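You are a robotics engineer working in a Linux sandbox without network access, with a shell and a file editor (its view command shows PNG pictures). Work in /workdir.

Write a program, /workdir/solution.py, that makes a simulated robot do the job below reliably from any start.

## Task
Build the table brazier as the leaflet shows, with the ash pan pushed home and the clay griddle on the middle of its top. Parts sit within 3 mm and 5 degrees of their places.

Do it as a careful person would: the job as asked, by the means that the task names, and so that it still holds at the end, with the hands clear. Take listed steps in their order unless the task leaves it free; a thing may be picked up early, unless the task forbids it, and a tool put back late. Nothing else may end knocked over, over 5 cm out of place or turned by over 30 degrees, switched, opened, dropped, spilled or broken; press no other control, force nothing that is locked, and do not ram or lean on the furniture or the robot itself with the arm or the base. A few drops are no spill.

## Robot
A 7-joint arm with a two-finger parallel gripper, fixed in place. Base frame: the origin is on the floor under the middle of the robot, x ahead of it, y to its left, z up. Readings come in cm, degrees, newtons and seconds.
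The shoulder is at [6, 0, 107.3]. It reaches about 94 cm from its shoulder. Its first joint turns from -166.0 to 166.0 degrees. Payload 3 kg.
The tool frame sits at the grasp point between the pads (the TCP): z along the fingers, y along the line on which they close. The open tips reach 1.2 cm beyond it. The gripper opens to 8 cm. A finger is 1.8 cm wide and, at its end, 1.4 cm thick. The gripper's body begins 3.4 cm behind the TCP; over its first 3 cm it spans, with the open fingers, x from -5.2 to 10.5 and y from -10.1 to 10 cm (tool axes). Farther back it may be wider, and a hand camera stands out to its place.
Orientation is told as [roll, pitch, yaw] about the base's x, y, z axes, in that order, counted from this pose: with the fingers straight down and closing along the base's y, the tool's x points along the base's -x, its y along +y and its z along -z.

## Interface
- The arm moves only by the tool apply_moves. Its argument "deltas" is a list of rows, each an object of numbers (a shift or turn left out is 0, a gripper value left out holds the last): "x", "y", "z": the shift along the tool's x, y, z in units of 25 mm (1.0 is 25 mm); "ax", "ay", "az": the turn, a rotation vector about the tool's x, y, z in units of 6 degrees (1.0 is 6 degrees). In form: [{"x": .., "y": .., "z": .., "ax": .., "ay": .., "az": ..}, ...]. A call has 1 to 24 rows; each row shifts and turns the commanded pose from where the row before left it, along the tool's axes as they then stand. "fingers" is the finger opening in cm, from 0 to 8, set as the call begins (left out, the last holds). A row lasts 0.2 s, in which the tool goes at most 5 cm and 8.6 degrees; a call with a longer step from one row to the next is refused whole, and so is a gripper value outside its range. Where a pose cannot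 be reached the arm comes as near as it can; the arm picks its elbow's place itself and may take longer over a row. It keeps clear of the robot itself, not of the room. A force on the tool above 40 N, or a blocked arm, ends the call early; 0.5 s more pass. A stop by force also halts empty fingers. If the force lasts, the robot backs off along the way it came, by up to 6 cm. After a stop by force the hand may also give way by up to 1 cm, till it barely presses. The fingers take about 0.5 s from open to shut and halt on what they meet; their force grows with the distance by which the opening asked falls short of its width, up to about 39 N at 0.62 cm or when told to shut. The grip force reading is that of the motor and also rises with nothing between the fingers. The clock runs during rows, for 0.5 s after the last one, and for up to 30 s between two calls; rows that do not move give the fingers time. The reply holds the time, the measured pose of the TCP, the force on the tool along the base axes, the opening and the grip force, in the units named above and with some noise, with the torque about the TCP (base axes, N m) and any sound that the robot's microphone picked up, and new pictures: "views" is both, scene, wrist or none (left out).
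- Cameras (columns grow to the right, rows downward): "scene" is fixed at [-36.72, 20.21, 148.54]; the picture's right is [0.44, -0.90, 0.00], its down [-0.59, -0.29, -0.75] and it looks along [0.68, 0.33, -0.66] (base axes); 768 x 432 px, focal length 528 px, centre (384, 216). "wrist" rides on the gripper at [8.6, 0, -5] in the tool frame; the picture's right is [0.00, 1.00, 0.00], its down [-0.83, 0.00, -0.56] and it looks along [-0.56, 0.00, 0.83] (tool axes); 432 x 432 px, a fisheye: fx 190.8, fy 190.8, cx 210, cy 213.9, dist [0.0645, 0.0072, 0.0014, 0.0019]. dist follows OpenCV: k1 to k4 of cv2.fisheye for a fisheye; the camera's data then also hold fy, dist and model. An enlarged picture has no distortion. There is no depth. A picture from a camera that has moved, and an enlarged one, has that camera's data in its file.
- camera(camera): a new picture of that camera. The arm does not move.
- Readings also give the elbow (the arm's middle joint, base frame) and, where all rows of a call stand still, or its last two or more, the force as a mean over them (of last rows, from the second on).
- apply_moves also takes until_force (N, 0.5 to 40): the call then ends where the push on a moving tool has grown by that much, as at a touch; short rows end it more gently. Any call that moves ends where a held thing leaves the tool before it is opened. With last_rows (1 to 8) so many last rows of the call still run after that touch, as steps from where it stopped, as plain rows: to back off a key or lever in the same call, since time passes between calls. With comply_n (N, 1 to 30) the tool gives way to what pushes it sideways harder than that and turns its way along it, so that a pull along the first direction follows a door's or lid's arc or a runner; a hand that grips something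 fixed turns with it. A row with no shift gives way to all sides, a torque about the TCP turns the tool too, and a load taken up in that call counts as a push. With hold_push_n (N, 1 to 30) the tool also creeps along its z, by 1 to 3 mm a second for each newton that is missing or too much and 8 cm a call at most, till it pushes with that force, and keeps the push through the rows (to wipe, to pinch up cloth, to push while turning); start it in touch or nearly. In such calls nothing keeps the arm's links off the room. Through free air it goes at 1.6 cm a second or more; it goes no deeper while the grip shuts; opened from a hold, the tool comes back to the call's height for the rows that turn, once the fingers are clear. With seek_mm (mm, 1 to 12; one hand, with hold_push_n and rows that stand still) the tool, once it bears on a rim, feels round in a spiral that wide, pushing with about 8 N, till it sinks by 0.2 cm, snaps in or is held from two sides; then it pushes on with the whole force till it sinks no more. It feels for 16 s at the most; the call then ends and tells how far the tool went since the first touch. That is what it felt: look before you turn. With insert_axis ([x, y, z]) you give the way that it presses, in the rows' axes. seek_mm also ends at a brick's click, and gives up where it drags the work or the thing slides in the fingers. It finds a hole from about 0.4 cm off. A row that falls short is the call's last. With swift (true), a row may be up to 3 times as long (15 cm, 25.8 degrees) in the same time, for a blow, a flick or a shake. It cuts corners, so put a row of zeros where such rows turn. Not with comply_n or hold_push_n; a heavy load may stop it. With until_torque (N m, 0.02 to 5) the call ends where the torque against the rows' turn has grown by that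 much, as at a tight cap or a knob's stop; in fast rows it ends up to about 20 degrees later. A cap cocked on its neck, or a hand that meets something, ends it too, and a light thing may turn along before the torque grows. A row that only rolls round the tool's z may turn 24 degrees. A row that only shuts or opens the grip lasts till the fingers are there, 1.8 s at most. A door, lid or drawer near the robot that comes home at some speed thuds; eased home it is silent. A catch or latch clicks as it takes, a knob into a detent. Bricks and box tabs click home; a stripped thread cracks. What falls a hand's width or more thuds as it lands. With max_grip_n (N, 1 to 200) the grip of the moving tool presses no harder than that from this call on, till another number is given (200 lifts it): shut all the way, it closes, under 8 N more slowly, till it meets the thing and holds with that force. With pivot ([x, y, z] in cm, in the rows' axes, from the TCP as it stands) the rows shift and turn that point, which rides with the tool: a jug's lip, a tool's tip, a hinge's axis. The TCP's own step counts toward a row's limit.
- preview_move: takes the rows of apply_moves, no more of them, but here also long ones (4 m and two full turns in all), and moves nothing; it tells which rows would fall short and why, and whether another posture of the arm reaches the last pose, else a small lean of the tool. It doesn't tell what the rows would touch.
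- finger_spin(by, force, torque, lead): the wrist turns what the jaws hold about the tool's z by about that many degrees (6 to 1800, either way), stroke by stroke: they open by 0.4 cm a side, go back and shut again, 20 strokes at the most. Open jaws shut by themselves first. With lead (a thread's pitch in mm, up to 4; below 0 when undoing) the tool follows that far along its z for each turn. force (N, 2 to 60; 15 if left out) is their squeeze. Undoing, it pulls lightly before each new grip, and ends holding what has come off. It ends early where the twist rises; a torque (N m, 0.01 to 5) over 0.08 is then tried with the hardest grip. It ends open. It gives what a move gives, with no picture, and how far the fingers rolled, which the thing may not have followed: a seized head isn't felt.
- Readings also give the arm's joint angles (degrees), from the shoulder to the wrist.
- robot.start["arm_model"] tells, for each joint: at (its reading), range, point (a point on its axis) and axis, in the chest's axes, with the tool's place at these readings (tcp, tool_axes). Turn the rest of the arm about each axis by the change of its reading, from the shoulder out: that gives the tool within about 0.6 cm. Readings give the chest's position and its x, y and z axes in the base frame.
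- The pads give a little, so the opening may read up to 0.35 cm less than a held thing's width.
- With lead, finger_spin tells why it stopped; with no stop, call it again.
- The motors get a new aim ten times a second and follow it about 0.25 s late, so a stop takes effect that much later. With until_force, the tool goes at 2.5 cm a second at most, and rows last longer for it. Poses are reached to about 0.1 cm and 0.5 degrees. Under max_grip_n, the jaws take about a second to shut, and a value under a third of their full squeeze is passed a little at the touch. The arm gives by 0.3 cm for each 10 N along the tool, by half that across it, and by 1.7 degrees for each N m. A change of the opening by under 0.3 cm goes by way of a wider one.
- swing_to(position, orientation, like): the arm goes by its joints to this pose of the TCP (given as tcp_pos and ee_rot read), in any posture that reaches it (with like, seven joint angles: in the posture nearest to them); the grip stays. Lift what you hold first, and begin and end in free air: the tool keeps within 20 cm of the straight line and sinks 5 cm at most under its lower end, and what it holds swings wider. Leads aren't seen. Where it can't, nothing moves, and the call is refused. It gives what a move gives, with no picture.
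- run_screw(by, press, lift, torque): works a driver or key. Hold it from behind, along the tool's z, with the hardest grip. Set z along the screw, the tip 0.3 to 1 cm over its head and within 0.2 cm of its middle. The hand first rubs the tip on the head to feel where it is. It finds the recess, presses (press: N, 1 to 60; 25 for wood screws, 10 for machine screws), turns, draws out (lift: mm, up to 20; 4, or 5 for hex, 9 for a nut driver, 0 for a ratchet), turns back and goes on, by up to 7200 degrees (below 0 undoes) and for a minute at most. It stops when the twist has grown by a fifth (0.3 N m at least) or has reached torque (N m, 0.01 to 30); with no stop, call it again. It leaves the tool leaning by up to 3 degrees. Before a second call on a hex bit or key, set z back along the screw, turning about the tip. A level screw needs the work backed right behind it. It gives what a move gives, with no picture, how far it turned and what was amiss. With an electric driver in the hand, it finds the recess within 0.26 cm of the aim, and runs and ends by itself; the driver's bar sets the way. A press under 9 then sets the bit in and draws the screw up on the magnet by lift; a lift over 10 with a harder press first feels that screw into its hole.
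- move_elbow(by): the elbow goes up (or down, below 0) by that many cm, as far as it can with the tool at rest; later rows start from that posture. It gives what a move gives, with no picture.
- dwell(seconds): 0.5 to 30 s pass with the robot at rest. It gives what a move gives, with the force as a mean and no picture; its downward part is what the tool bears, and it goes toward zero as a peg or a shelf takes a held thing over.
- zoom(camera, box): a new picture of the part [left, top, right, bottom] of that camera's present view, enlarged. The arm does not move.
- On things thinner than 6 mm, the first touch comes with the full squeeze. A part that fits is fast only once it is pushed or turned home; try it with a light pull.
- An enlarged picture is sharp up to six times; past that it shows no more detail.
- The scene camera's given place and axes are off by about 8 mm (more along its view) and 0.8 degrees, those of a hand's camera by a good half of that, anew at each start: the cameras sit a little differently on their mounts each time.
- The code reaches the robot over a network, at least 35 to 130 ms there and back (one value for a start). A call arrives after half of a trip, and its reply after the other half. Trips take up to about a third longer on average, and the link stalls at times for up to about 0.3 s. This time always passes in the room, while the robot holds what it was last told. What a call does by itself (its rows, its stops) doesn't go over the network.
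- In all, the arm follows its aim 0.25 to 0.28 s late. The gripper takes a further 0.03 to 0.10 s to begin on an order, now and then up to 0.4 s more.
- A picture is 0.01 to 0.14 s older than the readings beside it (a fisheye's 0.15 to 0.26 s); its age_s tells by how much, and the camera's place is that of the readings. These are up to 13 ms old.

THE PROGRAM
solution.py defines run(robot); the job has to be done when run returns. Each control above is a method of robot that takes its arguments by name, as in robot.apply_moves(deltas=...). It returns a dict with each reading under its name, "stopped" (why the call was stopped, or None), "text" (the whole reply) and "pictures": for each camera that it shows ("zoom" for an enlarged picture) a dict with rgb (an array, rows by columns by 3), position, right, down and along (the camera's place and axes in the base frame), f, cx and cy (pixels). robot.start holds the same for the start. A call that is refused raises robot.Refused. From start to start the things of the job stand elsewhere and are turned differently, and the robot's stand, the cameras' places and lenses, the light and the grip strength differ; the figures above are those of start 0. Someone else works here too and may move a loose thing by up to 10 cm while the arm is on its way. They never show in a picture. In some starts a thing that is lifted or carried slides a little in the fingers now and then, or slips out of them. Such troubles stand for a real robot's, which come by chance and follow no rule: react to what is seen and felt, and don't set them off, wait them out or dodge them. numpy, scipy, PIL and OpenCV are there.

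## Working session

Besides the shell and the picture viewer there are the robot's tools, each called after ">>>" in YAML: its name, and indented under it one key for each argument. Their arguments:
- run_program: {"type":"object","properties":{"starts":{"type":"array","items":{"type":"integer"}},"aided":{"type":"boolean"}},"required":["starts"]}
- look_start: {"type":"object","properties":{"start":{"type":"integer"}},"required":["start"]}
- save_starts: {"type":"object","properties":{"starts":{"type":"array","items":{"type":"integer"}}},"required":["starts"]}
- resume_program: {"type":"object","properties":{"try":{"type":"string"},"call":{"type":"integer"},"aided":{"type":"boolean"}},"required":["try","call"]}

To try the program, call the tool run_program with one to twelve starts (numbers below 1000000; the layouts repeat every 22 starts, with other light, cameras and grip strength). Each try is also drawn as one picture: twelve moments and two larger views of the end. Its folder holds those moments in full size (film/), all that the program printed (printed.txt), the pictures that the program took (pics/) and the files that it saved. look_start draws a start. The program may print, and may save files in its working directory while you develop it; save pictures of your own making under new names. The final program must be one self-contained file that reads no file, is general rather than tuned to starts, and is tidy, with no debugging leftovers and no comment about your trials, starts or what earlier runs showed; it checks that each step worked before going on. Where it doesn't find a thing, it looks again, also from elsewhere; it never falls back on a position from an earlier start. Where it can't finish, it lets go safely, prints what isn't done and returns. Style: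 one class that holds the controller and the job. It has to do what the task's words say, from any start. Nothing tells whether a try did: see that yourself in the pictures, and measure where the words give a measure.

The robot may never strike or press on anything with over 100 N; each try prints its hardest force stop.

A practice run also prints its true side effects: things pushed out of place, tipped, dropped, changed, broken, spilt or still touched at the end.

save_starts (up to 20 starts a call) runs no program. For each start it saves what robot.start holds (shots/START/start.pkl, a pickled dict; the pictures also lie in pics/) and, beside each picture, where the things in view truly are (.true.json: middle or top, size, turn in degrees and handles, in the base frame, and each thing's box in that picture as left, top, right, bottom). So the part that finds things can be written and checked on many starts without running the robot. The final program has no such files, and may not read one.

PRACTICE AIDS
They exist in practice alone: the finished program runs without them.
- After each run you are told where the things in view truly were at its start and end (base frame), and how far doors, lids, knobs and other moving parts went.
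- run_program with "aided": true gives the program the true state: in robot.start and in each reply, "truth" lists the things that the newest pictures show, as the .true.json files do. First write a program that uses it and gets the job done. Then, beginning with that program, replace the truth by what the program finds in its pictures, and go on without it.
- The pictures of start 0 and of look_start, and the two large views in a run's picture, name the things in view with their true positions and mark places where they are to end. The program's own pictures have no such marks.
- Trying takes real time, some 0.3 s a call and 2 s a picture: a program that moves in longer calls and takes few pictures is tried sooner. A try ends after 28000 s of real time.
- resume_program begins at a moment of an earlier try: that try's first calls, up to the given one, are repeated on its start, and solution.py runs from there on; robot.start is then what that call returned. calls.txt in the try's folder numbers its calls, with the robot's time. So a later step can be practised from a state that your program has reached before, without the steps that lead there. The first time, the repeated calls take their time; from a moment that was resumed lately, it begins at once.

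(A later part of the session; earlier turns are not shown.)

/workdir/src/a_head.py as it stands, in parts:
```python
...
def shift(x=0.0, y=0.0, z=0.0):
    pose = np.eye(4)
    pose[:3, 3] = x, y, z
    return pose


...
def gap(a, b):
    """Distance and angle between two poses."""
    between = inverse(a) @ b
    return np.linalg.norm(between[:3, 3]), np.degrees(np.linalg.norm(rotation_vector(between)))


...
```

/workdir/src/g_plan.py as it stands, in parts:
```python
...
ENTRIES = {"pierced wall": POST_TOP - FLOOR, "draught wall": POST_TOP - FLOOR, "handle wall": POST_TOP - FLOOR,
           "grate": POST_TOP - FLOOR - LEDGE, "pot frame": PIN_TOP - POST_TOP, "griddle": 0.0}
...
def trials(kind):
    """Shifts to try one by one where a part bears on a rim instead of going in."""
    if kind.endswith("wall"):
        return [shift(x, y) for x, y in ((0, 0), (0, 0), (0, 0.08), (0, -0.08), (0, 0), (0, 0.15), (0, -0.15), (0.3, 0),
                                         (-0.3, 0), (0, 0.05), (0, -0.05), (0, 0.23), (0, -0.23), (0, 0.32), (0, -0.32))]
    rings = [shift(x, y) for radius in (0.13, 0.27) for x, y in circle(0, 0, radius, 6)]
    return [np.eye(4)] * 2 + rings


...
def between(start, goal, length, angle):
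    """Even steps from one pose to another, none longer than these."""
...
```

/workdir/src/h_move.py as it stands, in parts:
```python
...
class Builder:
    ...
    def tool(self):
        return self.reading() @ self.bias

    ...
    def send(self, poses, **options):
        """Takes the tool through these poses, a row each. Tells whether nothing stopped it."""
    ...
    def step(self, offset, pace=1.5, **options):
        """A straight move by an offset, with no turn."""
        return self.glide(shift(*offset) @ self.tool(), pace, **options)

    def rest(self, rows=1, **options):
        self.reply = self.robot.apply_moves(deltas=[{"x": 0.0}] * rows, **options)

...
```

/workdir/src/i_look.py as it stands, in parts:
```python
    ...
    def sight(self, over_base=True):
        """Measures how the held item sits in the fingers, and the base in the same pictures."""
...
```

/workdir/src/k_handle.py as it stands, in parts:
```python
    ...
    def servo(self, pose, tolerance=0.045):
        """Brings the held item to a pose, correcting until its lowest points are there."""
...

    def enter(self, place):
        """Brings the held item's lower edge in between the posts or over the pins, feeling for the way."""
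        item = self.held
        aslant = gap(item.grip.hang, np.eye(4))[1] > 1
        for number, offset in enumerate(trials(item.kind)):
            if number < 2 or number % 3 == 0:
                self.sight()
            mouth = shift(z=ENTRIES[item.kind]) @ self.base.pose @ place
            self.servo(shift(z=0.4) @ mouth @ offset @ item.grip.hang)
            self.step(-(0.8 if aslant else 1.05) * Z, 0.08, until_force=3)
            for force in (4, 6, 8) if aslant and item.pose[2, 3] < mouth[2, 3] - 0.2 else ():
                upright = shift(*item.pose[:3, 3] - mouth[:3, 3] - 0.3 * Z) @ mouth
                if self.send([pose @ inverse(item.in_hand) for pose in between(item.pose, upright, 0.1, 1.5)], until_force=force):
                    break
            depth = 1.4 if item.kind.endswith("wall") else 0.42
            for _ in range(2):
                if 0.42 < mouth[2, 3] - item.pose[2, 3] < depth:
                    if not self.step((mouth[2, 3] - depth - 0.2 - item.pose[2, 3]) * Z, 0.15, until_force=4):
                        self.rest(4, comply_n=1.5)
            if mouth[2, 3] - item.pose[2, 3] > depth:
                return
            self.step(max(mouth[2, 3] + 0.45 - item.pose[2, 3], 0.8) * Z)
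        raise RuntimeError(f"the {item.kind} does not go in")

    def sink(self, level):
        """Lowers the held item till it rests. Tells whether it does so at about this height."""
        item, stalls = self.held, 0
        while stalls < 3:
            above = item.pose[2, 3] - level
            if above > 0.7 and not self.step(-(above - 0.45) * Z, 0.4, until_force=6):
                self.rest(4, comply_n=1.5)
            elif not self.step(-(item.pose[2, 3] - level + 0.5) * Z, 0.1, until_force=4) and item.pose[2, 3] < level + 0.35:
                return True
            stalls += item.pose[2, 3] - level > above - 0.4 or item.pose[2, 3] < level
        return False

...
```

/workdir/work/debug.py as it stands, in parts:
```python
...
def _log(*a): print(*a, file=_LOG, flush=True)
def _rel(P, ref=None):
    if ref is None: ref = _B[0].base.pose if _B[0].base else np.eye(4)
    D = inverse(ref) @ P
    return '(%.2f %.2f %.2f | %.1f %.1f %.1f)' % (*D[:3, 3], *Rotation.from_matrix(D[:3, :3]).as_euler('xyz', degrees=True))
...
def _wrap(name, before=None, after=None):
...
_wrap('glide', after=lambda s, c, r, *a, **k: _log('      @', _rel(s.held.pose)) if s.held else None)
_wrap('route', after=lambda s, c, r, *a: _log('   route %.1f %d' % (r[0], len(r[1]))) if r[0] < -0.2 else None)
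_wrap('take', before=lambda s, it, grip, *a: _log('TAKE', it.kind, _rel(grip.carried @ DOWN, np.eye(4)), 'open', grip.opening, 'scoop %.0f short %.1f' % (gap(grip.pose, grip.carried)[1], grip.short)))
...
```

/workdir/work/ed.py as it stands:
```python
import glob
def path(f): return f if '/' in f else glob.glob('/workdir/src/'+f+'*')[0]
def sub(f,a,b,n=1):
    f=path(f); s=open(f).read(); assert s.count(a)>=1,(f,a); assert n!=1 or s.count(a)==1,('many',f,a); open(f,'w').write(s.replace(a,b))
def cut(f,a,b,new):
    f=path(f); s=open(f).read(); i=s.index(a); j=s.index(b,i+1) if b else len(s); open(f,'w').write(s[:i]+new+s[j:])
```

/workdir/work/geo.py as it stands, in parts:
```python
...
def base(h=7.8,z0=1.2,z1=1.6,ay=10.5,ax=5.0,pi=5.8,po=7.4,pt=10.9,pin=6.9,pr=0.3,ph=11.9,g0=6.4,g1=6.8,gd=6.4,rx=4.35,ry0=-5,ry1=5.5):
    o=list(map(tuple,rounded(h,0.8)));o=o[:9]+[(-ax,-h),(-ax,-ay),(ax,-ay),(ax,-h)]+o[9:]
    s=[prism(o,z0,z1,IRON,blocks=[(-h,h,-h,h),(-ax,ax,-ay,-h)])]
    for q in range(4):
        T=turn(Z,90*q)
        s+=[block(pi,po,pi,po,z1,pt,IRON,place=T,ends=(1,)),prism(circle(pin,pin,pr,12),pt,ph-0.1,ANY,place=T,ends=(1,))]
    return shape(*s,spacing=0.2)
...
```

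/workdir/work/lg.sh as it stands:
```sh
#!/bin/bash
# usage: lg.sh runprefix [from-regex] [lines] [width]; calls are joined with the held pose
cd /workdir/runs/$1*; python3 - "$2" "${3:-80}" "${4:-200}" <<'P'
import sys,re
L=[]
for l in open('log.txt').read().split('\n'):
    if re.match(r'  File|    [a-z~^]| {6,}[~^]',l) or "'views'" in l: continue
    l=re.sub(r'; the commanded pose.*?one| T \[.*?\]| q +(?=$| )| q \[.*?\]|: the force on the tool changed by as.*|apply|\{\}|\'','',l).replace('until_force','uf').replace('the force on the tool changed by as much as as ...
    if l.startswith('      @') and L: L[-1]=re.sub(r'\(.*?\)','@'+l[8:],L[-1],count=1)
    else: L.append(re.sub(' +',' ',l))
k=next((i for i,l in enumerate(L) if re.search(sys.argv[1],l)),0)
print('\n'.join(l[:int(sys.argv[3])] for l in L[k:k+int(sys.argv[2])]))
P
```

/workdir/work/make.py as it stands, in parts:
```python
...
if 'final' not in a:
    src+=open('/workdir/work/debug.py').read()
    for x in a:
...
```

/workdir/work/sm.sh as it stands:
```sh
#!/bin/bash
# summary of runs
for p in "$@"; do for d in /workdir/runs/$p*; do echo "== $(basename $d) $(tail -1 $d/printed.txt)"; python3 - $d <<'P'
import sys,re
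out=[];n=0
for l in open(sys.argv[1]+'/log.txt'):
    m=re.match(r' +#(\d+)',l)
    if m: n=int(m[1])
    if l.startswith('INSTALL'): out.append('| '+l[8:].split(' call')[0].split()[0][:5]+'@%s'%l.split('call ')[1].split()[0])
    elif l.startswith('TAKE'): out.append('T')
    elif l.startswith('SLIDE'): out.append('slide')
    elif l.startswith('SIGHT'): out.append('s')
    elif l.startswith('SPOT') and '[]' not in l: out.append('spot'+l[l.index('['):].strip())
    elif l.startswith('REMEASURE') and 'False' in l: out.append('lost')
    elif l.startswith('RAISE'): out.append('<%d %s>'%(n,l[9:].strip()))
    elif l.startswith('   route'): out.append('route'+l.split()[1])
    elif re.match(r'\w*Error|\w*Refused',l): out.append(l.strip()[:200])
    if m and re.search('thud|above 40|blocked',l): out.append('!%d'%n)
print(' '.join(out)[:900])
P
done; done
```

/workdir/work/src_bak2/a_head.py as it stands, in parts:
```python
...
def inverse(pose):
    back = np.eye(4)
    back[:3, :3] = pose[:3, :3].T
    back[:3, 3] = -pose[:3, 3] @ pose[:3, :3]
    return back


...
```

```bash
cd /workdir/work; cat > p5.py <<'E'
from ed import *
sub('g','''        return [shift(x, y) for x, y in ((0, 0), (0, 0), (0, 0.08), (0, -0.08), (0, 0), (0, 0.15), (0, -0.15), (0.3, 0),
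                                         (-0.3, 0), (0, 0.05), (0, -0.05), (0, 0.23), (0, -0.23), (0, 0.32), (0, -0.32))]
''','''        return [shift(x, y) for x, y in ((0, 0.05), (0, 0.2), (0, 0.1), (0.25, 0.2), (-0.25, 0.2), (0, 0.38), (0, -0.1),
                                         (0.45, 0.2), (-0.45, 0.2), (0, 0.2))]
''')
cut('k','    def enter(self, place):','    def sink(','''    def sweep(self, way):
        """Draws the held wall across the tops of the posts, bearing on them lightly. Tells whether it sank in."""
        item, rim = self.held, self.held.pose[2, 3]
        for _ in range(4):
            start = self.tool()
            self.send([shift(*length * way) @ start for length in (0.04, 0.08, 0.12)],
                      hold_push_n=2, insert_axis=(-start[2, :3]).tolist())
            if item.pose[2, 3] < rim - 0.16:
                return True
        return False

    def enter(self, place):
        """Brings the held item's lower edge in between the posts or over the pins, feeling for the way."""
        item = self.held
        wall, aslant = item.kind.endswith("wall"), gap(item.grip.hang, np.eye(4))[1] > 1
        first, enough = 0.4 if aslant else 0.65, 1.4 if wall else 0.42

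        def depth():
            return mouth[2, 3] - item.pose[2, 3]

        for number, offset in enumerate(trials(item.kind)):
            if wall or number < 2 or number % 3 == 0:
                self.sight()
            mouth = shift(z=ENTRIES[item.kind]) @ self.base.pose @ place
            self.servo(shift(z=0.4) @ mouth @ offset @ item.grip.hang)
            self.step((depth() - first) * Z, 0.08, until_force=3)
            if wall and depth() < first - 0.2 and self.sweep(-mouth[:3, 1]) and depth() < first:
                self.step((depth() - first) * Z, 0.08, until_force=3)
            for force in (4, 6, 8) if aslant and depth() > 0.2 else ():
                upright = shift(*item.pose[:3, 3] - mouth[:3, 3] - 0.3 * Z) @ mouth
                poses = [pose @ inverse(item.in_hand) for pose in between(item.pose, upright, 0.1, 1.5)]
                if self.send(poses, until_force=force):
                    break
            for _ in range(2):
                if 0.42 < depth() < enough and not self.step((depth() - enough - 0.2) * Z, 0.15, until_force=4):
                    self.rest(4, comply_n=1.5)
            if depth() > enough:
                return
            self.step(max(depth() + 0.45, 0.8) * Z)
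        raise RuntimeError(f"the {item.kind} does not go in")

''')
sub('/workdir/work/debug.py',"_wrap('route',","_wrap('sweep', after=lambda s, c, r, *a: _log('SWEEP', r, _rel(s.held.pose)))\n_wrap('route',")
sub('/workdir/work/sm.sh',"    elif l.startswith('SLIDE')","    elif l.startswith('SWEEP'): out.append('w'+l.split()[1][0])\n    elif l.startswith('SLIDE')")
E
python3 p5.py; ./lg.sh 038_start304 'INSTALL handle wall call 94' 125 190 | grep -v "BASE\|ROUND"
```

```text
INSTALL handle wall call 94 cpu 55
 #95 t189.5 6 (0.31 15.00 14.28 | -0.2 -5.4 -22.3) F [0.7, -0.5, 0.3] w 1.32 0.1
REMEASURE handle wall True (2.26 10.26 2.45 | 104.9 -0.2 -167.2) change (-0.05 0.05 0.01 | -0.3 0.0 0.3) err [-0. -0. -0.1] tilt 105/105 d012_re_handle_wall
SLIDE handle wall (0.71 17.55 3.93 | 0.0 20.0 -90.0) [-0.5 -1.9 -0. ] 
 #98 t201.9 24 {fingers: 0.0} (0.77 16.69 14.39 | -11.5 -1.9 164.2) F [0.5, 0.4, 0.8] w 0.0 27.2 
 #99 t205.5 15 {fingers: 0.0} (0.76 17.34 10.05 | 0.1 20.1 -89.9) F [-0.3, -0.5, -0.3] w 0.0 27.6 
REMEASURE handle wall True (2.24 10.26 2.46 | 104.7 -0.3 -167.3) change (0.02 0.01 -0.00 | -0.2 -0.0 0.1) err [-0. -0. -0.1] tilt 105/105 d013_re_handle_wall
 #102 t209.6 7 {uf: 5} (0.72 17.77 4.71 | 0.1 20.0 -90.0) F [0.3, -0.5, 0.0] w 0.0 27.3 
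 #103 t212.3 11 {uf: 4} (0.68 17.86 3.99 | 0.1 20.0 -90.0) F [-0.2, 0.3, 0.4] w 0.0 27.0 STOP 10
 #104 t214.2 6 (0.74 17.92 3.88 | 0.2 20.2 -89.9) F [-3.1, -2.3, 8.2] w 0.0 27.0
 #105 t215.8 5 {uf: 15} (0.38 16.10 3.97 | 0.2 20.3 -89.9) F [0.6, 0.6, 8.5] w 0.0 27.1
 #106 t218.1 5 {uf: 10} (0.28 15.90 7.46 | 0.0 20.0 -90.0) F [-0.2, -0.1, -0.9] w 0.0 27.1
 #107 t224.0 24 (0.53 14.38 14.44 | -3.2 -6.3 99.3) F [-0.3, -0.9, 0.0] w 0.0 27.5 
 #108 t227.9 16 (0.02 13.27 14.37 | 0.1 -5.1 -22.9) F [-0.7, 0.1, -0.2] w 0.0 27.5 
REMEASURE handle wall True (2.02 8.57 2.45 | 105.2 -0.1 -166.3) change (-0.16 0.02 0.10 | 0.5 1.0 -0.5) err [-0. -0.1 -0.1] tilt 105/105 d014_re_handle_wall
SLIDE handle wall (0.36 15.83 3.90 | 0.0 20.0 -90.0) [-5.8 1.6 0. ] 
 #111 t239.5 24 {fingers: 0.0} (0.55 14.87 14.46 | -11.2 -2.1 164.3) F [-0.3, 0.4, -0.2] w 0.0 27.8 
 #112 t243.2 15 {fingers: 0.0} (0.25 15.83 10.08 | 0.0 20.0 -89.9) F [-0.5, -0.4, -0.1] w 0.0 27.9 
REMEASURE handle wall True (2.02 8.57 2.46 | 105.1 -0.2 -166.3) change (-0.01 0.01 0.00 | -0.1 -0.0 0.1) err [-0. -0. -0.1] tilt 105/105 d015_re_handle_wall
 #115 t247.2 7 {uf: 5} (0.45 15.98 4.48 | -0.1 20.0 -90.0) F [-0.3, 1.1, -0.5] w 0.0 27.8 
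 #116 t249.6 11 {uf: 4} (0.45 15.92 4.00 | 0.0 20.0 -90.0) F [0.0, -0.9, 0.8] w 0.0 27.3 STOP 9
 #117 t251.4 6 (0.46 15.93 3.99 | 0.0 20.1 -90.0) F [-2.1, -2.4, 8.9] w 0.0 27.5
 #118 t254.3 16 {uf: 15} (-2.52 16.81 3.99 | 0.4 20.3 -90.0) F [-0.7, -0.4, 1.7] w 0.0 27.3 STOP 11
 #119 t256.5 5 {uf: 10} (-2.36 16.75 7.81 | 0.3 20.3 -90.0) F [-0.6, 0.1, -0.3] w 0.0 27.4
 #120 t262.4 24 (-2.56 15.39 14.63 | -3.2 -6.4 95.8) F [0.0, 1.1, -0.3] w 0.0 27.8 
 #121 t266.0 15 (-3.11 14.30 14.68 | 0.1 -5.1 -20.4) F [-0.4, -0.1, -0.7] w 0.0 27.7 
REMEASURE handle wall True (-0.42 9.59 2.44 | 105.0 -0.1 -162.9) change (-0.55 -0.02 0.01 | -0.1 3.3 -0.9) err [-0. -0.1 -0.1] tilt 105/105 d016_re_handle_wall
SLIDE handle wall (-2.48 16.74 3.91 | 0.0 20.0 -90.0) [-1.9 0.5 0. ] 
 #124 t278.8 24 {fingers: 0.0} (-2.35 15.88 14.61 | -11.5 -1.5 165.5) F [-0.8, 0.0, -0.2] w 0.0 27.4 
 #125 t282.4 15 {fingers: 0.0} (-2.48 16.88 9.78 | -0.1 19.8 -90.0) F [-0.4, -0.3, 0.4] w 0.0 27.4 
REMEASURE handle wall True (-0.42 9.60 2.45 | 104.9 -0.2 -163.0) change (-0.00 0.01 0.00 | -0.1 -0.0 0.1) err [-0. -0.1 -0.1] tilt 105/105 d017_re_handle_wall
 #128 t286.4 7 {uf: 5} (-2.53 16.70 4.67 | 0.2 20.2 -89.9) F [-0.7, 0.3, -0.1] w 0.0 27.4 
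 #129 t289.1 11 {uf: 4} (-2.56 16.79 4.00 | 0.1 20.1 -89.9) F [0.5, -0.7, 0.1] w 0.0 27.9 STOP 10
 #130 t290.9 6 (-2.55 16.78 3.99 | 0.2 20.4 -89.9) F [-0.9, 1.6, 7.1] w 0.0 27.5
 #131 t292.2 6 {uf: 15} (-2.65 16.85 4.00 | 0.4 20.2 -90.0) F [-0.1, -0.8, 1.1] w 0.0 27.7 STOP 3
 #132 t294.5 5 {uf: 10} (-2.61 16.78 8.05 | 0.4 20.3 -90.0) F [-0.5, -0.4, 0.6] w 0.0 27.4
 #133 t300.5 24 (-2.40 15.41 14.49 | -3.2 -6.0 95.7) F [-0.2, 0.2, -0.6] w 0.0 27.5 
 #134 t304.2 15 (-2.79 14.47 14.42 | -0.2 -4.9 -20.3) F [0.5, 0.4, 0.4] w 0.0 27.2 
REMEASURE handle wall True (-0.52 9.69 2.44 | 105.0 -0.1 -162.8) change (-0.00 0.00 0.02 | 0.0 0.1 -0.2) err [-0. -0.1 -0.1] tilt 105/105 d018_re_handle_wall
SLIDE handle wall (-2.48 16.82 3.92 | 0.0 20.0 -105.0) [-4. 0. 0.] 
 #137 t315.6 24 {fingers: 0.0} (-2.42 16.41 14.54 | -13.0 1.6 165.2) F [-0.4, 0.1, 0.9] w 0.0 27.5 
 #138 t318.9 13 {fingers: 0.0} (-2.55 16.77 10.06 | 0.2 20.0 -105.0) F [-0.8, -0.2, -0.1] w 0.0 27.4 
REMEASURE handle wall True (-0.53 9.70 2.47 | 105.1 -0.2 -162.9) change (0.00 0.02 0.01 | 0.1 -0.1 0.2) err [-0. -0.1 -0.1] tilt 105/105 d019_re_handle_wall
 #141 t323.0 7 {uf: 5} (-2.42 17.02 4.43 | 0.1 20.0 -105.1) F [0.3, 0.2, 0.4] w 0.0 27.6 
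 #142 t325.4 11 {uf: 4} (-2.28 16.98 3.99 | 0.0 19.6 -105.1) F [-0.1, -0.5, -0.7] w 0.0 27.5 STOP 9
 #143 t327.2 6 (-2.27 17.06 3.97 | 0.1 19.9 -105.1) F [-0.2, -0.1, 9.5] w 0.0 27.5
 #144 t329.3 11 {uf: 15} (-4.02 17.05 4.00 | 0.1 19.9 -105.1) F [-0.4, -0.5, 0.4] w 0.0 27.4 STOP 7
 #145 t331.5 4 {uf: 10} (-3.90 17.08 7.94 | 0.1 19.9 -105.1) F [-0.4, -0.7, 0.4] w 0.0 27.9
 #146 t337.4 24 (-4.12 15.49 14.55 | -4.0 -6.4 80.6) F [-0.3, 0.2, -0.8] w 0.0 27.2 
 #147 t340.6 13 (-4.56 14.21 14.54 | -0.1 -4.7 -19.1) F [0.1, 0.1, -0.6] w 0.0 27.5 
REMEASURE handle wall True (-1.73 9.85 2.47 | 105.0 -0.1 -161.4) change (-0.57 -0.00 -0.01 | -0.1 1.4 -0.5) err [-0. -0.1 -0.1] tilt 105/105 d020_re_handle_wall
SLIDE handle wall (-3.85 16.93 3.94 | 0.0 20.0 -105.0) [-4. 0. 0.] 
 #150 t352.2 24 {fingers: 0.0} (-3.93 16.47 14.57 | -13.3 1.8 165.6) F [-0.7, -0.4, 0.8] w 0.0 27.5 
 #151 t355.4 13 {fingers: 0.0} (-3.84 17.18 10.07 | 0.2 20.2 -105.0) F [0.1, 0.1, 0.1] w 0.0 27.2 
REMEASURE handle wall True (-1.73 9.87 2.46 | 105.2 -0.2 -161.5) change (-0.01 -0.00 0.02 | 0.2 -0.0 0.1) err [-0. -0.1 -0.1] tilt 105/105 d021_re_handle_wall
 #154 t359.6 7 {uf: 5} (-3.84 16.91 4.44 | 0.0 19.7 -105.1) F [0.1, -0.5, 1.1] w 0.0 27.9 
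 #155 t362.1 11 {uf: 4} (-3.67 17.04 4.00 | 0.0 19.7 -105.1) F [-0.1, 0.0, 0.7] w 0.0 27.6 STOP 9
 #156 t363.9 6 (-3.72 17.07 3.99 | 0.0 20.0 -105.1) F [-1.1, -1.0, 9.5] w 0.0 28.0
 #157 t366.2 11 {uf: 15} (-5.84 17.02 3.99 | 0.2 20.1 -105.1) F [-0.2, -0.3, 0.9] w 0.0 27.7 STOP 8
 #158 t368.4 4 {uf: 10} (-5.82 17.08 7.92 | 0.2 20.1 -105.1) F [-0.6, 0.1, -0.7] w 0.0 27.2
 #159 t374.3 24 (-5.79 15.49 14.62 | -4.2 -6.5 81.6) F [0.0, -0.8, 0.2] w 0.0 27.7 
 #160 t377.6 13 (-6.21 14.29 14.67 | -0.0 -4.9 -17.9) F [-0.3, 0.4, 0.2] w 0.0 27.2 
REMEASURE handle wall True (-3.38 10.02 2.47 | 105.2 -0.1 -159.8) change (-0.51 0.02 0.04 | 0.0 1.6 -0.5) err [ 0. -0. -0.1] tilt 105/105 d022_re_handle_wall
SLIDE handle wall (-5.68 17.04 3.91 | 0.0 20.0 -105.0) [-1.9 -0.5 0. ] 
 #163 t389.1 24 {fingers: 0.0} (-5.70 16.45 14.56 | -13.4 2.1 166.4) F [0.6, 0.0, 0.0] w 0.0 27.6 
 #164 t392.3 13 {fingers: 0.0} (-5.57 17.23 9.90 | 0.3 19.8 -104.9) F [-0.6, -1.2, -0.3] w 0.0 27.7 
REMEASURE handle wall True (-3.37 10.02 2.47 | 105.1 -0.1 -159.9) change (-0.01 -0.00 -0.00 | -0.2 -0.1 0.0) err [ 0. -0. -0.1] tilt 105/105 d023_re_handle_wall
 #167 t396.4 7 {uf: 5} (-5.78 16.92 4.44 | -0.2 19.9 -105.2) F [-0.1, 0.7, 0.4] w 0.0 27.3 
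 #168 t398.7 11 {uf: 4} (-5.73 17.04 3.98 | -0.2 19.9 -105.2) F [0.3, 0.5, -0.5] w 0.0 28.1 STOP 8
 #169 t400.6 6 (-5.76 17.22 3.98 | -0.1 20.1 -105.1) F [0.9, 0.7, 7.3] w 0.0 27.0
 #170 t402.4 6 {uf: 15} (-7.57 16.63 3.98 | 0.0 20.2 -105.1) F [1.7, 0.9, 6.8] w 0.0 27.3
 #171 t404.6 4 {uf: 10} (-7.72 16.63 7.47 | -0.2 19.9 -105.2) F [-0.7, 0.4, -1.1] w 0.0 27.3
 #172 t410.5 24 (-7.35 15.01 14.53 | -3.9 -6.8 82.7) F [-0.4, 0.0, -0.2] w 0.0 27.5 
 #173 t413.7 13 (-7.58 13.87 14.43 | 0.2 -4.6 -16.7) F [-0.6, 0.0, 0.1] w 0.0 27.4 
REMEASURE handle wall True (-4.54 9.77 2.45 | 105.2 -0.1 -158.0) change (-0.72 0.01 0.10 | 0.1 1.8 -0.5) err [ 0. -0.1 -0.1] tilt 105/105 d024_re_handle_wall
TAKE handle wall (-0.00 1.74 7.38 | -0.0 60.0 90.0) open 6.800000000000001 scoop 62 short 0.0
 #176 t426.1 24 {fingers: 6.8} (-8.61 10.49 16.03 | -4.2 -1.9 156.7) F [-0.5, 0.4, 0.3] w 6.78 0.0 
 #177 t430.5 19 {fingers: 6.8} (-6.71 15.75 8.72 | -0.1 16.6 -68.0) F [-0.5, -0.8, 0.0] w 6.78 0.1 
REMEASURE handle wall True (-4.55 9.76 2.44 | 104.8 -0.0 -158.0) change (0.02 -0.01 -0.00 | -0.3 -0.0 -0.1) err [-0. -0.1 -0.1] tilt 105/105 d025_re_handle_wall
 #180 t433.9 3 {uf: 6} (-7.11 15.71 5.00 | 0.3 16.9 -67.5) F [-0.3, -0.9, -1.0] w 6.78 0.0
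 #181 t435.9 7 {uf: 5} (-7.03 15.85 2.48 | 0.3 16.9 -67.5) F [0.5, -0.1, 0.6] w 6.77 0.1 
 #182 t437.5 4 {fingers: 0.0} (-7.07 15.81 2.47 | 0.2 16.9 -67.6) F [-0.09, -0.63, 2.61] w 5.26 38.4
 #183 t440.8 13 {uf: 15} @(-5.50 12.17 1.79 | 42.7 0.1 -157.7) F [0.0, 0.1, -2.2] w 5.25 37.6 
SIGHT handle wall base (0.00 -0.00 0.00 | 0.0 0.0 0.0) item (-4.66 9.94 4.53 | 73.3 0.1 -157.7) from grip (0.37 -0.05 0.11 | 0.0 -30.4 0.0) [0.55/147] err [-0.1 -0. -0.1] tilt 73/73 d026_sig
 route -2.0 47
 #185 t462.6 24 {uf: 5} (-9.27 0.15 43.36 | 48.2 56.1 -126.0) F [0.0, -1.2, -2.0] w 5.2 36.7 
 #186 t474.8 15 {uf: 5} (-6.95 0.04 19.52 | 0.2 77.2 179.9) F [-0.3, -0.3, -1.9] w 5.19 36.2 
SIGHT handle wall base (0.01 -0.00 -0.01 | -0.0 -0.0 0.3) item (-4.31 -0.08 12.23 | -5.9 -0.2 89.7) from grip (-0.12 0.07 0.18 | 0.3 -11.3 0.2) [0.70/127, 0.70/127, 0.78/210] err [ 0.1 -0.1 
 #190 t483.4 12 {uf: 6} @(-6.44 0.03 11.24 | 12.8 -0.2 90.0) F [0.2, 0.0, -1.9] w 5.19 36.0 
 #191 t484.3 1 {uf: 6} @(-6.57 0.02 11.32 | 12.8 -0.2 90.1) F [0.3, -1.0, -2.4] w 5.19 36.6
 #192 t487.1 11 {uf: 3} @(-6.67 0.07 10.61 | 12.8 -0.2 90.1) F [0.5, -0.1, -1.6] w 5.19 36.0 
 #193 t489.6 9 {uf: 4} (-8.50 0.06 17.75 | 1.2 71.2 -179.0) F [-0.6, 0.0, -1.6] w 5.19 36.2 
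 #194 t491.7 7 {uf: 4} @(-6.62 0.06 9.25 | 0.1 0.1 90.1) F [-0.3, -0.2, -2.0] w 5.19 36.0 
 #195 t495.9 18 {uf: 6} @(-6.61 0.01 2.21 | 0.1 0.1 90.1) F [0.4, -0.3, -1.5] w 5.19 35.8 
 #196 t498.1 10 {uf: 4} @(-6.56 -0.02 1.80 | 0.0 -0.2 90.1) F [-0.1, -0.4, -0.8] w 5.19 36.5 STOP 8
 #197 t500.0 3 {fingers: 6.8} (-8.42 0.10 9.34 | 0.6 71.3 -179.6) F [0.19, -0.13, -0.04] w 6.77 0.1
 #198 t502.9 5 {uf: 10} (-9.22 0.12 14.42 | 0.5 71.3 -179.6) F [0.2, -0.1, -0.7] w 6.77 0.0
 #199 t508.6 24 (-8.64 -0.86 17.26 | -7.6 -8.7 -2.5) F [-0.7, 0.2, 0.0] w 6.77 0.0 
 #200 t509.8 3 (-7.60 0.58 19.43 | -0.2 -5.0 -20.7) F [0.4, 0.4, 0.1] w 6.77 0.1
REMEASURE handle wall True (-6.67 -0.05 2.01 | -0.5 -0.3 90.2) change (-0.05 0.07 0.21 | -0.5 -0.3 0.2) err [-0.1 -0.1 0.2] tilt 1/0 d028_re_handle_wall
INSTALL draught wall call 202 cpu 106
 #203 t513.8 10 (16.35 -13.62 17.89 | -0.0 -20.2 43.8) F [0.3, 0.1, 0.1] w 6.77 0.1 
REMEASURE draught wall True (19.28 -10.51 0.81 | 0.7 -0.0 179.6) change (-0.02 -0.02 0.00 | 0.1 -0.0 0.1) err [ 0. -0.1 -0. ] tilt 1/0 d029_re_draught_wall
TAKE draught wall (-0.00 0.00 6.65 | 0.0 -0.0 0.0) open 1.3 scoop 0 short 0.0
 #206 t521.0 19 {fingers: 1.3} (19.14 -10.48 13.28 | 0.7 0.1 179.7) F [0.6, -0.8, 0.0] w 1.32 0.1 
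REMEASURE draught wall True (19.31 -10.42 0.80 | 0.2 -0.0 179.4) change (-0.02 -0.09 -0.00 | -0.5 -0.0 -0.2) err [ 0. -0. -0.1] tilt 0/0 d030_re_draught_wall
 #209 t524.4 3 {uf: 6} (19.10 -10.31 9.97 | 0.5 -0.2 179.6) F [-0.2, -0.3, 0.0] w 1.32 0.0
 #210 t526.5 7 {uf: 5} (19.48 -10.40 7.29 | 0.4 -0.4 179.5) F [0.3, 0.1, -0.1] w 1.32 0.0 
 #211 t528.1 4 {fingers: 0.0} (19.48 -10.37 7.31 | 0.2 -0.4 179.5) F [0.25, 1.19, 0.06] w 0.19 37.4
 #212 t530.0 6 {uf: 15} @(19.44 -10.34 3.90 | 0.3 0.1 179.6) F [0.9, 0.0, -1.5] w 0.19 37.5
 #213 t534.0 16 (0.16 -6.46 18.84 | -0.1 -0.3 179.9) F [0.4, -0.2, -2.3] w 0.19 38.0 
SIGHT draught wall base (0.01 0.04 -0.04 | 0.0 -0.0 -0.1) item (0.05 -6.51 12.30 | -0.0 -0.1 -179.9) from grip (-0.12 -0.03 -0.08 | -0.1 0.1 -0.1) [0.89/116, 0.87/116, 0.97/125] err [ 0.1 -0
 #217 t540.0 3 {uf: 6} @(-0.10 -6.58 11.16 | -0.0 -0.0 -179.8) F [-1.0, -0.7, -1.1] w 0.19 37.7
```

```bash
cd /workdir/work; ./lg.sh 038_start301 'INSTALL handle wall call 79' 48 190 | grep -v "BASE\|ROUND\|REMEASURE \(r\|d\|g\|a\|p\)"; grep -h -A9 "^TAKE handle wall (-*0.00 1\.\|^TAKE handle wall (-*0.00 2\." ../runs/03[4578]*/log.txt | grep -c slipped;  grep -h "^TAKE handle wall (-*0.00 [12]\." ../runs/03[4578]*/log.txt | sed 's/.*scoop//' | sort | uniq -c
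```

```text
INSTALL handle wall call 79 cpu 52
 #80 t169.9 7 (25.80 7.56 14.43 | -0.0 -4.8 -35.3) F [-0.7, 0.4, 0.9] w 1.35 0.0 
REMEASURE handle wall True (26.63 11.35 2.41 | 105.6 -0.3 -0.3) change (-0.05 0.07 0.01 | 1.0 0.2 0.5) err [-0.1 -0.1 -0.2] tilt 106/105 d011_re_handle_wall
TAKE handle wall (-0.00 1.55 7.38 | -0.0 60.0 90.0) open 6.800000000000001 scoop 30 short 0.0
 #83 t178.5 17 {fingers: 6.8} (26.62 4.44 8.37 | -0.4 -15.2 90.0) F [0.2, 0.2, 1.3] w 6.75 0.0 
REMEASURE handle wall True (26.62 11.38 2.41 | 105.1 0.0 -0.2) change (-0.01 -0.00 -0.03 | -0.5 -0.0 -0.3) err [-0. -0.1 -0.1] tilt 105/105 d012_re_handle_wall
 #86 t181.7 3 {uf: 6} (26.59 4.41 4.69 | -0.0 -15.5 89.8) F [0.5, 0.1, -0.4] w 6.75 0.1
 #87 t183.5 6 {uf: 5} (26.50 4.53 2.38 | -0.0 -15.5 89.9) F [-0.2, -0.8, 0.0] w 6.75 0.0
 #88 t185.1 4 {fingers: 0.0} (26.50 4.51 2.36 | 0.1 -15.5 89.8) F [0.25, -0.03, 0.1] w 5.26 21.2
 #89 t187.6 13 {uf: 15} (26.57 4.52 6.20 | -0.1 -15.7 89.9) F [-0.1, 0.7, 0.0] w 0.01 15.6 STOP 10: the held thing left the tool 
RAISE in glide the handle wall slipped out of the fingers
PRINT the handle wall slipped out of the fingers
 #90 t189.9 6 {uf: 10, fingers: 1.51} (26.67 4.49 10.12 | -0.0 -15.6 89.8) F [-0.5, 0.6, -0.1] w 1.5 0.1
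AGAIN call 90
 #91 t193.7 15 (22.73 8.01 23.25 | 0.2 -4.8 -15.5) F [0.5, 0.2, 0.5] w 1.5 0.0 
 #93 t199.1 19 (28.91 3.64 23.41 | -0.2 -4.9 124.9) F [0.0, 0.3, 0.1] w 1.5 0.1 
FOUND handle wall 0.91 (26.61 10.10 2.42 | 105.4 0.3 -1.3) fallen False placed False err [-0. -0.1 -0.1] tilt 105/105 d017_again
 #95 t212.9 22 (25.60 6.31 14.41 | -0.2 -5.0 -35.7) F [-0.2, -0.5, 0.0] w 1.5 0.0 
REMEASURE handle wall True (26.60 10.10 2.41 | 105.6 -0.3 -1.3) change (-0.00 -0.00 0.00 | 0.2 0.1 0.6) err [-0. -0.1 -0.2] tilt 106/105 d018_re_handle_wall
TAKE handle wall (-0.00 1.55 7.38 | -0.0 60.0 90.0) open 6.800000000000001 scoop 30 short 0.0
 #98 t221.2 17 {fingers: 6.8} (26.40 3.21 8.22 | -0.5 -15.5 88.8) F [0.5, -0.1, -0.5] w 6.75 0.2 
REMEASURE handle wall True (26.59 10.13 2.41 | 105.0 0.1 -1.2) change (-0.01 -0.01 -0.03 | -0.6 -0.0 -0.4) err [-0. -0.1 -0.1] tilt 105/105 d019_re_handle_wall
 #101 t224.3 3 {uf: 6} (26.35 3.30 4.77 | -0.1 -15.1 89.1) F [-0.4, 0.0, -0.1] w 6.75 0.0
 #102 t226.3 7 {uf: 5} (26.30 3.16 2.38 | -0.1 -15.1 89.1) F [0.3, -0.5, -0.2] w 6.75 0.1 
 #103 t227.9 4 {fingers: 0.0} (26.33 3.16 2.39 | -0.1 -15.2 89.0) F [0.16, -0.02, 0.18] w 5.26 20.9
 #104 t230.4 13 {uf: 15} (26.44 3.08 6.28 | -0.1 -15.2 89.0) F [-0.7, -0.2, 0.4] w 0.0 16.7 STOP 10: the held thing left the tool 
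RAISE in glide the handle wall slipped out of the fingers
PRINT the handle wall slipped out of the fingers
 #105 t232.6 6 {uf: 10, fingers: 1.5} (26.44 3.11 10.11 | -0.1 -15.2 89.0) F [0.5, 0.2, -0.4] w 1.5 0.0
AGAIN call 105
 #106 t236.4 15 (22.64 6.62 23.43 | 0.1 -5.1 -16.0) F [0.1, -0.4, -0.9] w 1.5 0.1 
 #108 t241.8 19 (28.77 2.27 23.22 | -0.1 -5.2 124.3) F [0.1, 0.6, 0.5] w 1.5 0.2 
FOUND handle wall 0.90 (26.69 9.10 1.87 | 96.3 0.3 -1.3) fallen False placed False err [-0.1 -0.1 -0.1] tilt 96/96 d024_again
 #110 t256.8 22 (25.74 5.28 14.58 | -0.1 -5.0 -35.9) F [-0.2, 0.5, 0.4] w 1.5 0.1 
REMEASURE handle wall True (26.67 9.06 1.95 | 96.8 -0.1 -1.2) change (-0.01 0.08 0.04 | 0.5 0.1 0.3) err [-0.1 -0.1 -0.1] tilt 97/96 d025_re_handle_wall
8
      7  30 short 0.0
      5  38 short 0.0
      4  46 short 0.0
      3  54 short 0.0
     10  62 short 0.0
      3 TAKE handle wall (-0.00 1.70 6.80 | -90.0 90.0 0.0)
      1 TAKE handle wall (0.00 1.66 6.48 | -180.0 74.0 -90.0)
      2 TAKE handle wall (0.00 1.69 6.64 | -180.0 82.0 -90.0)
      8 TAKE handle wall (0.00 1.72 6.19 | 180.0 58.0 -90.0)
```

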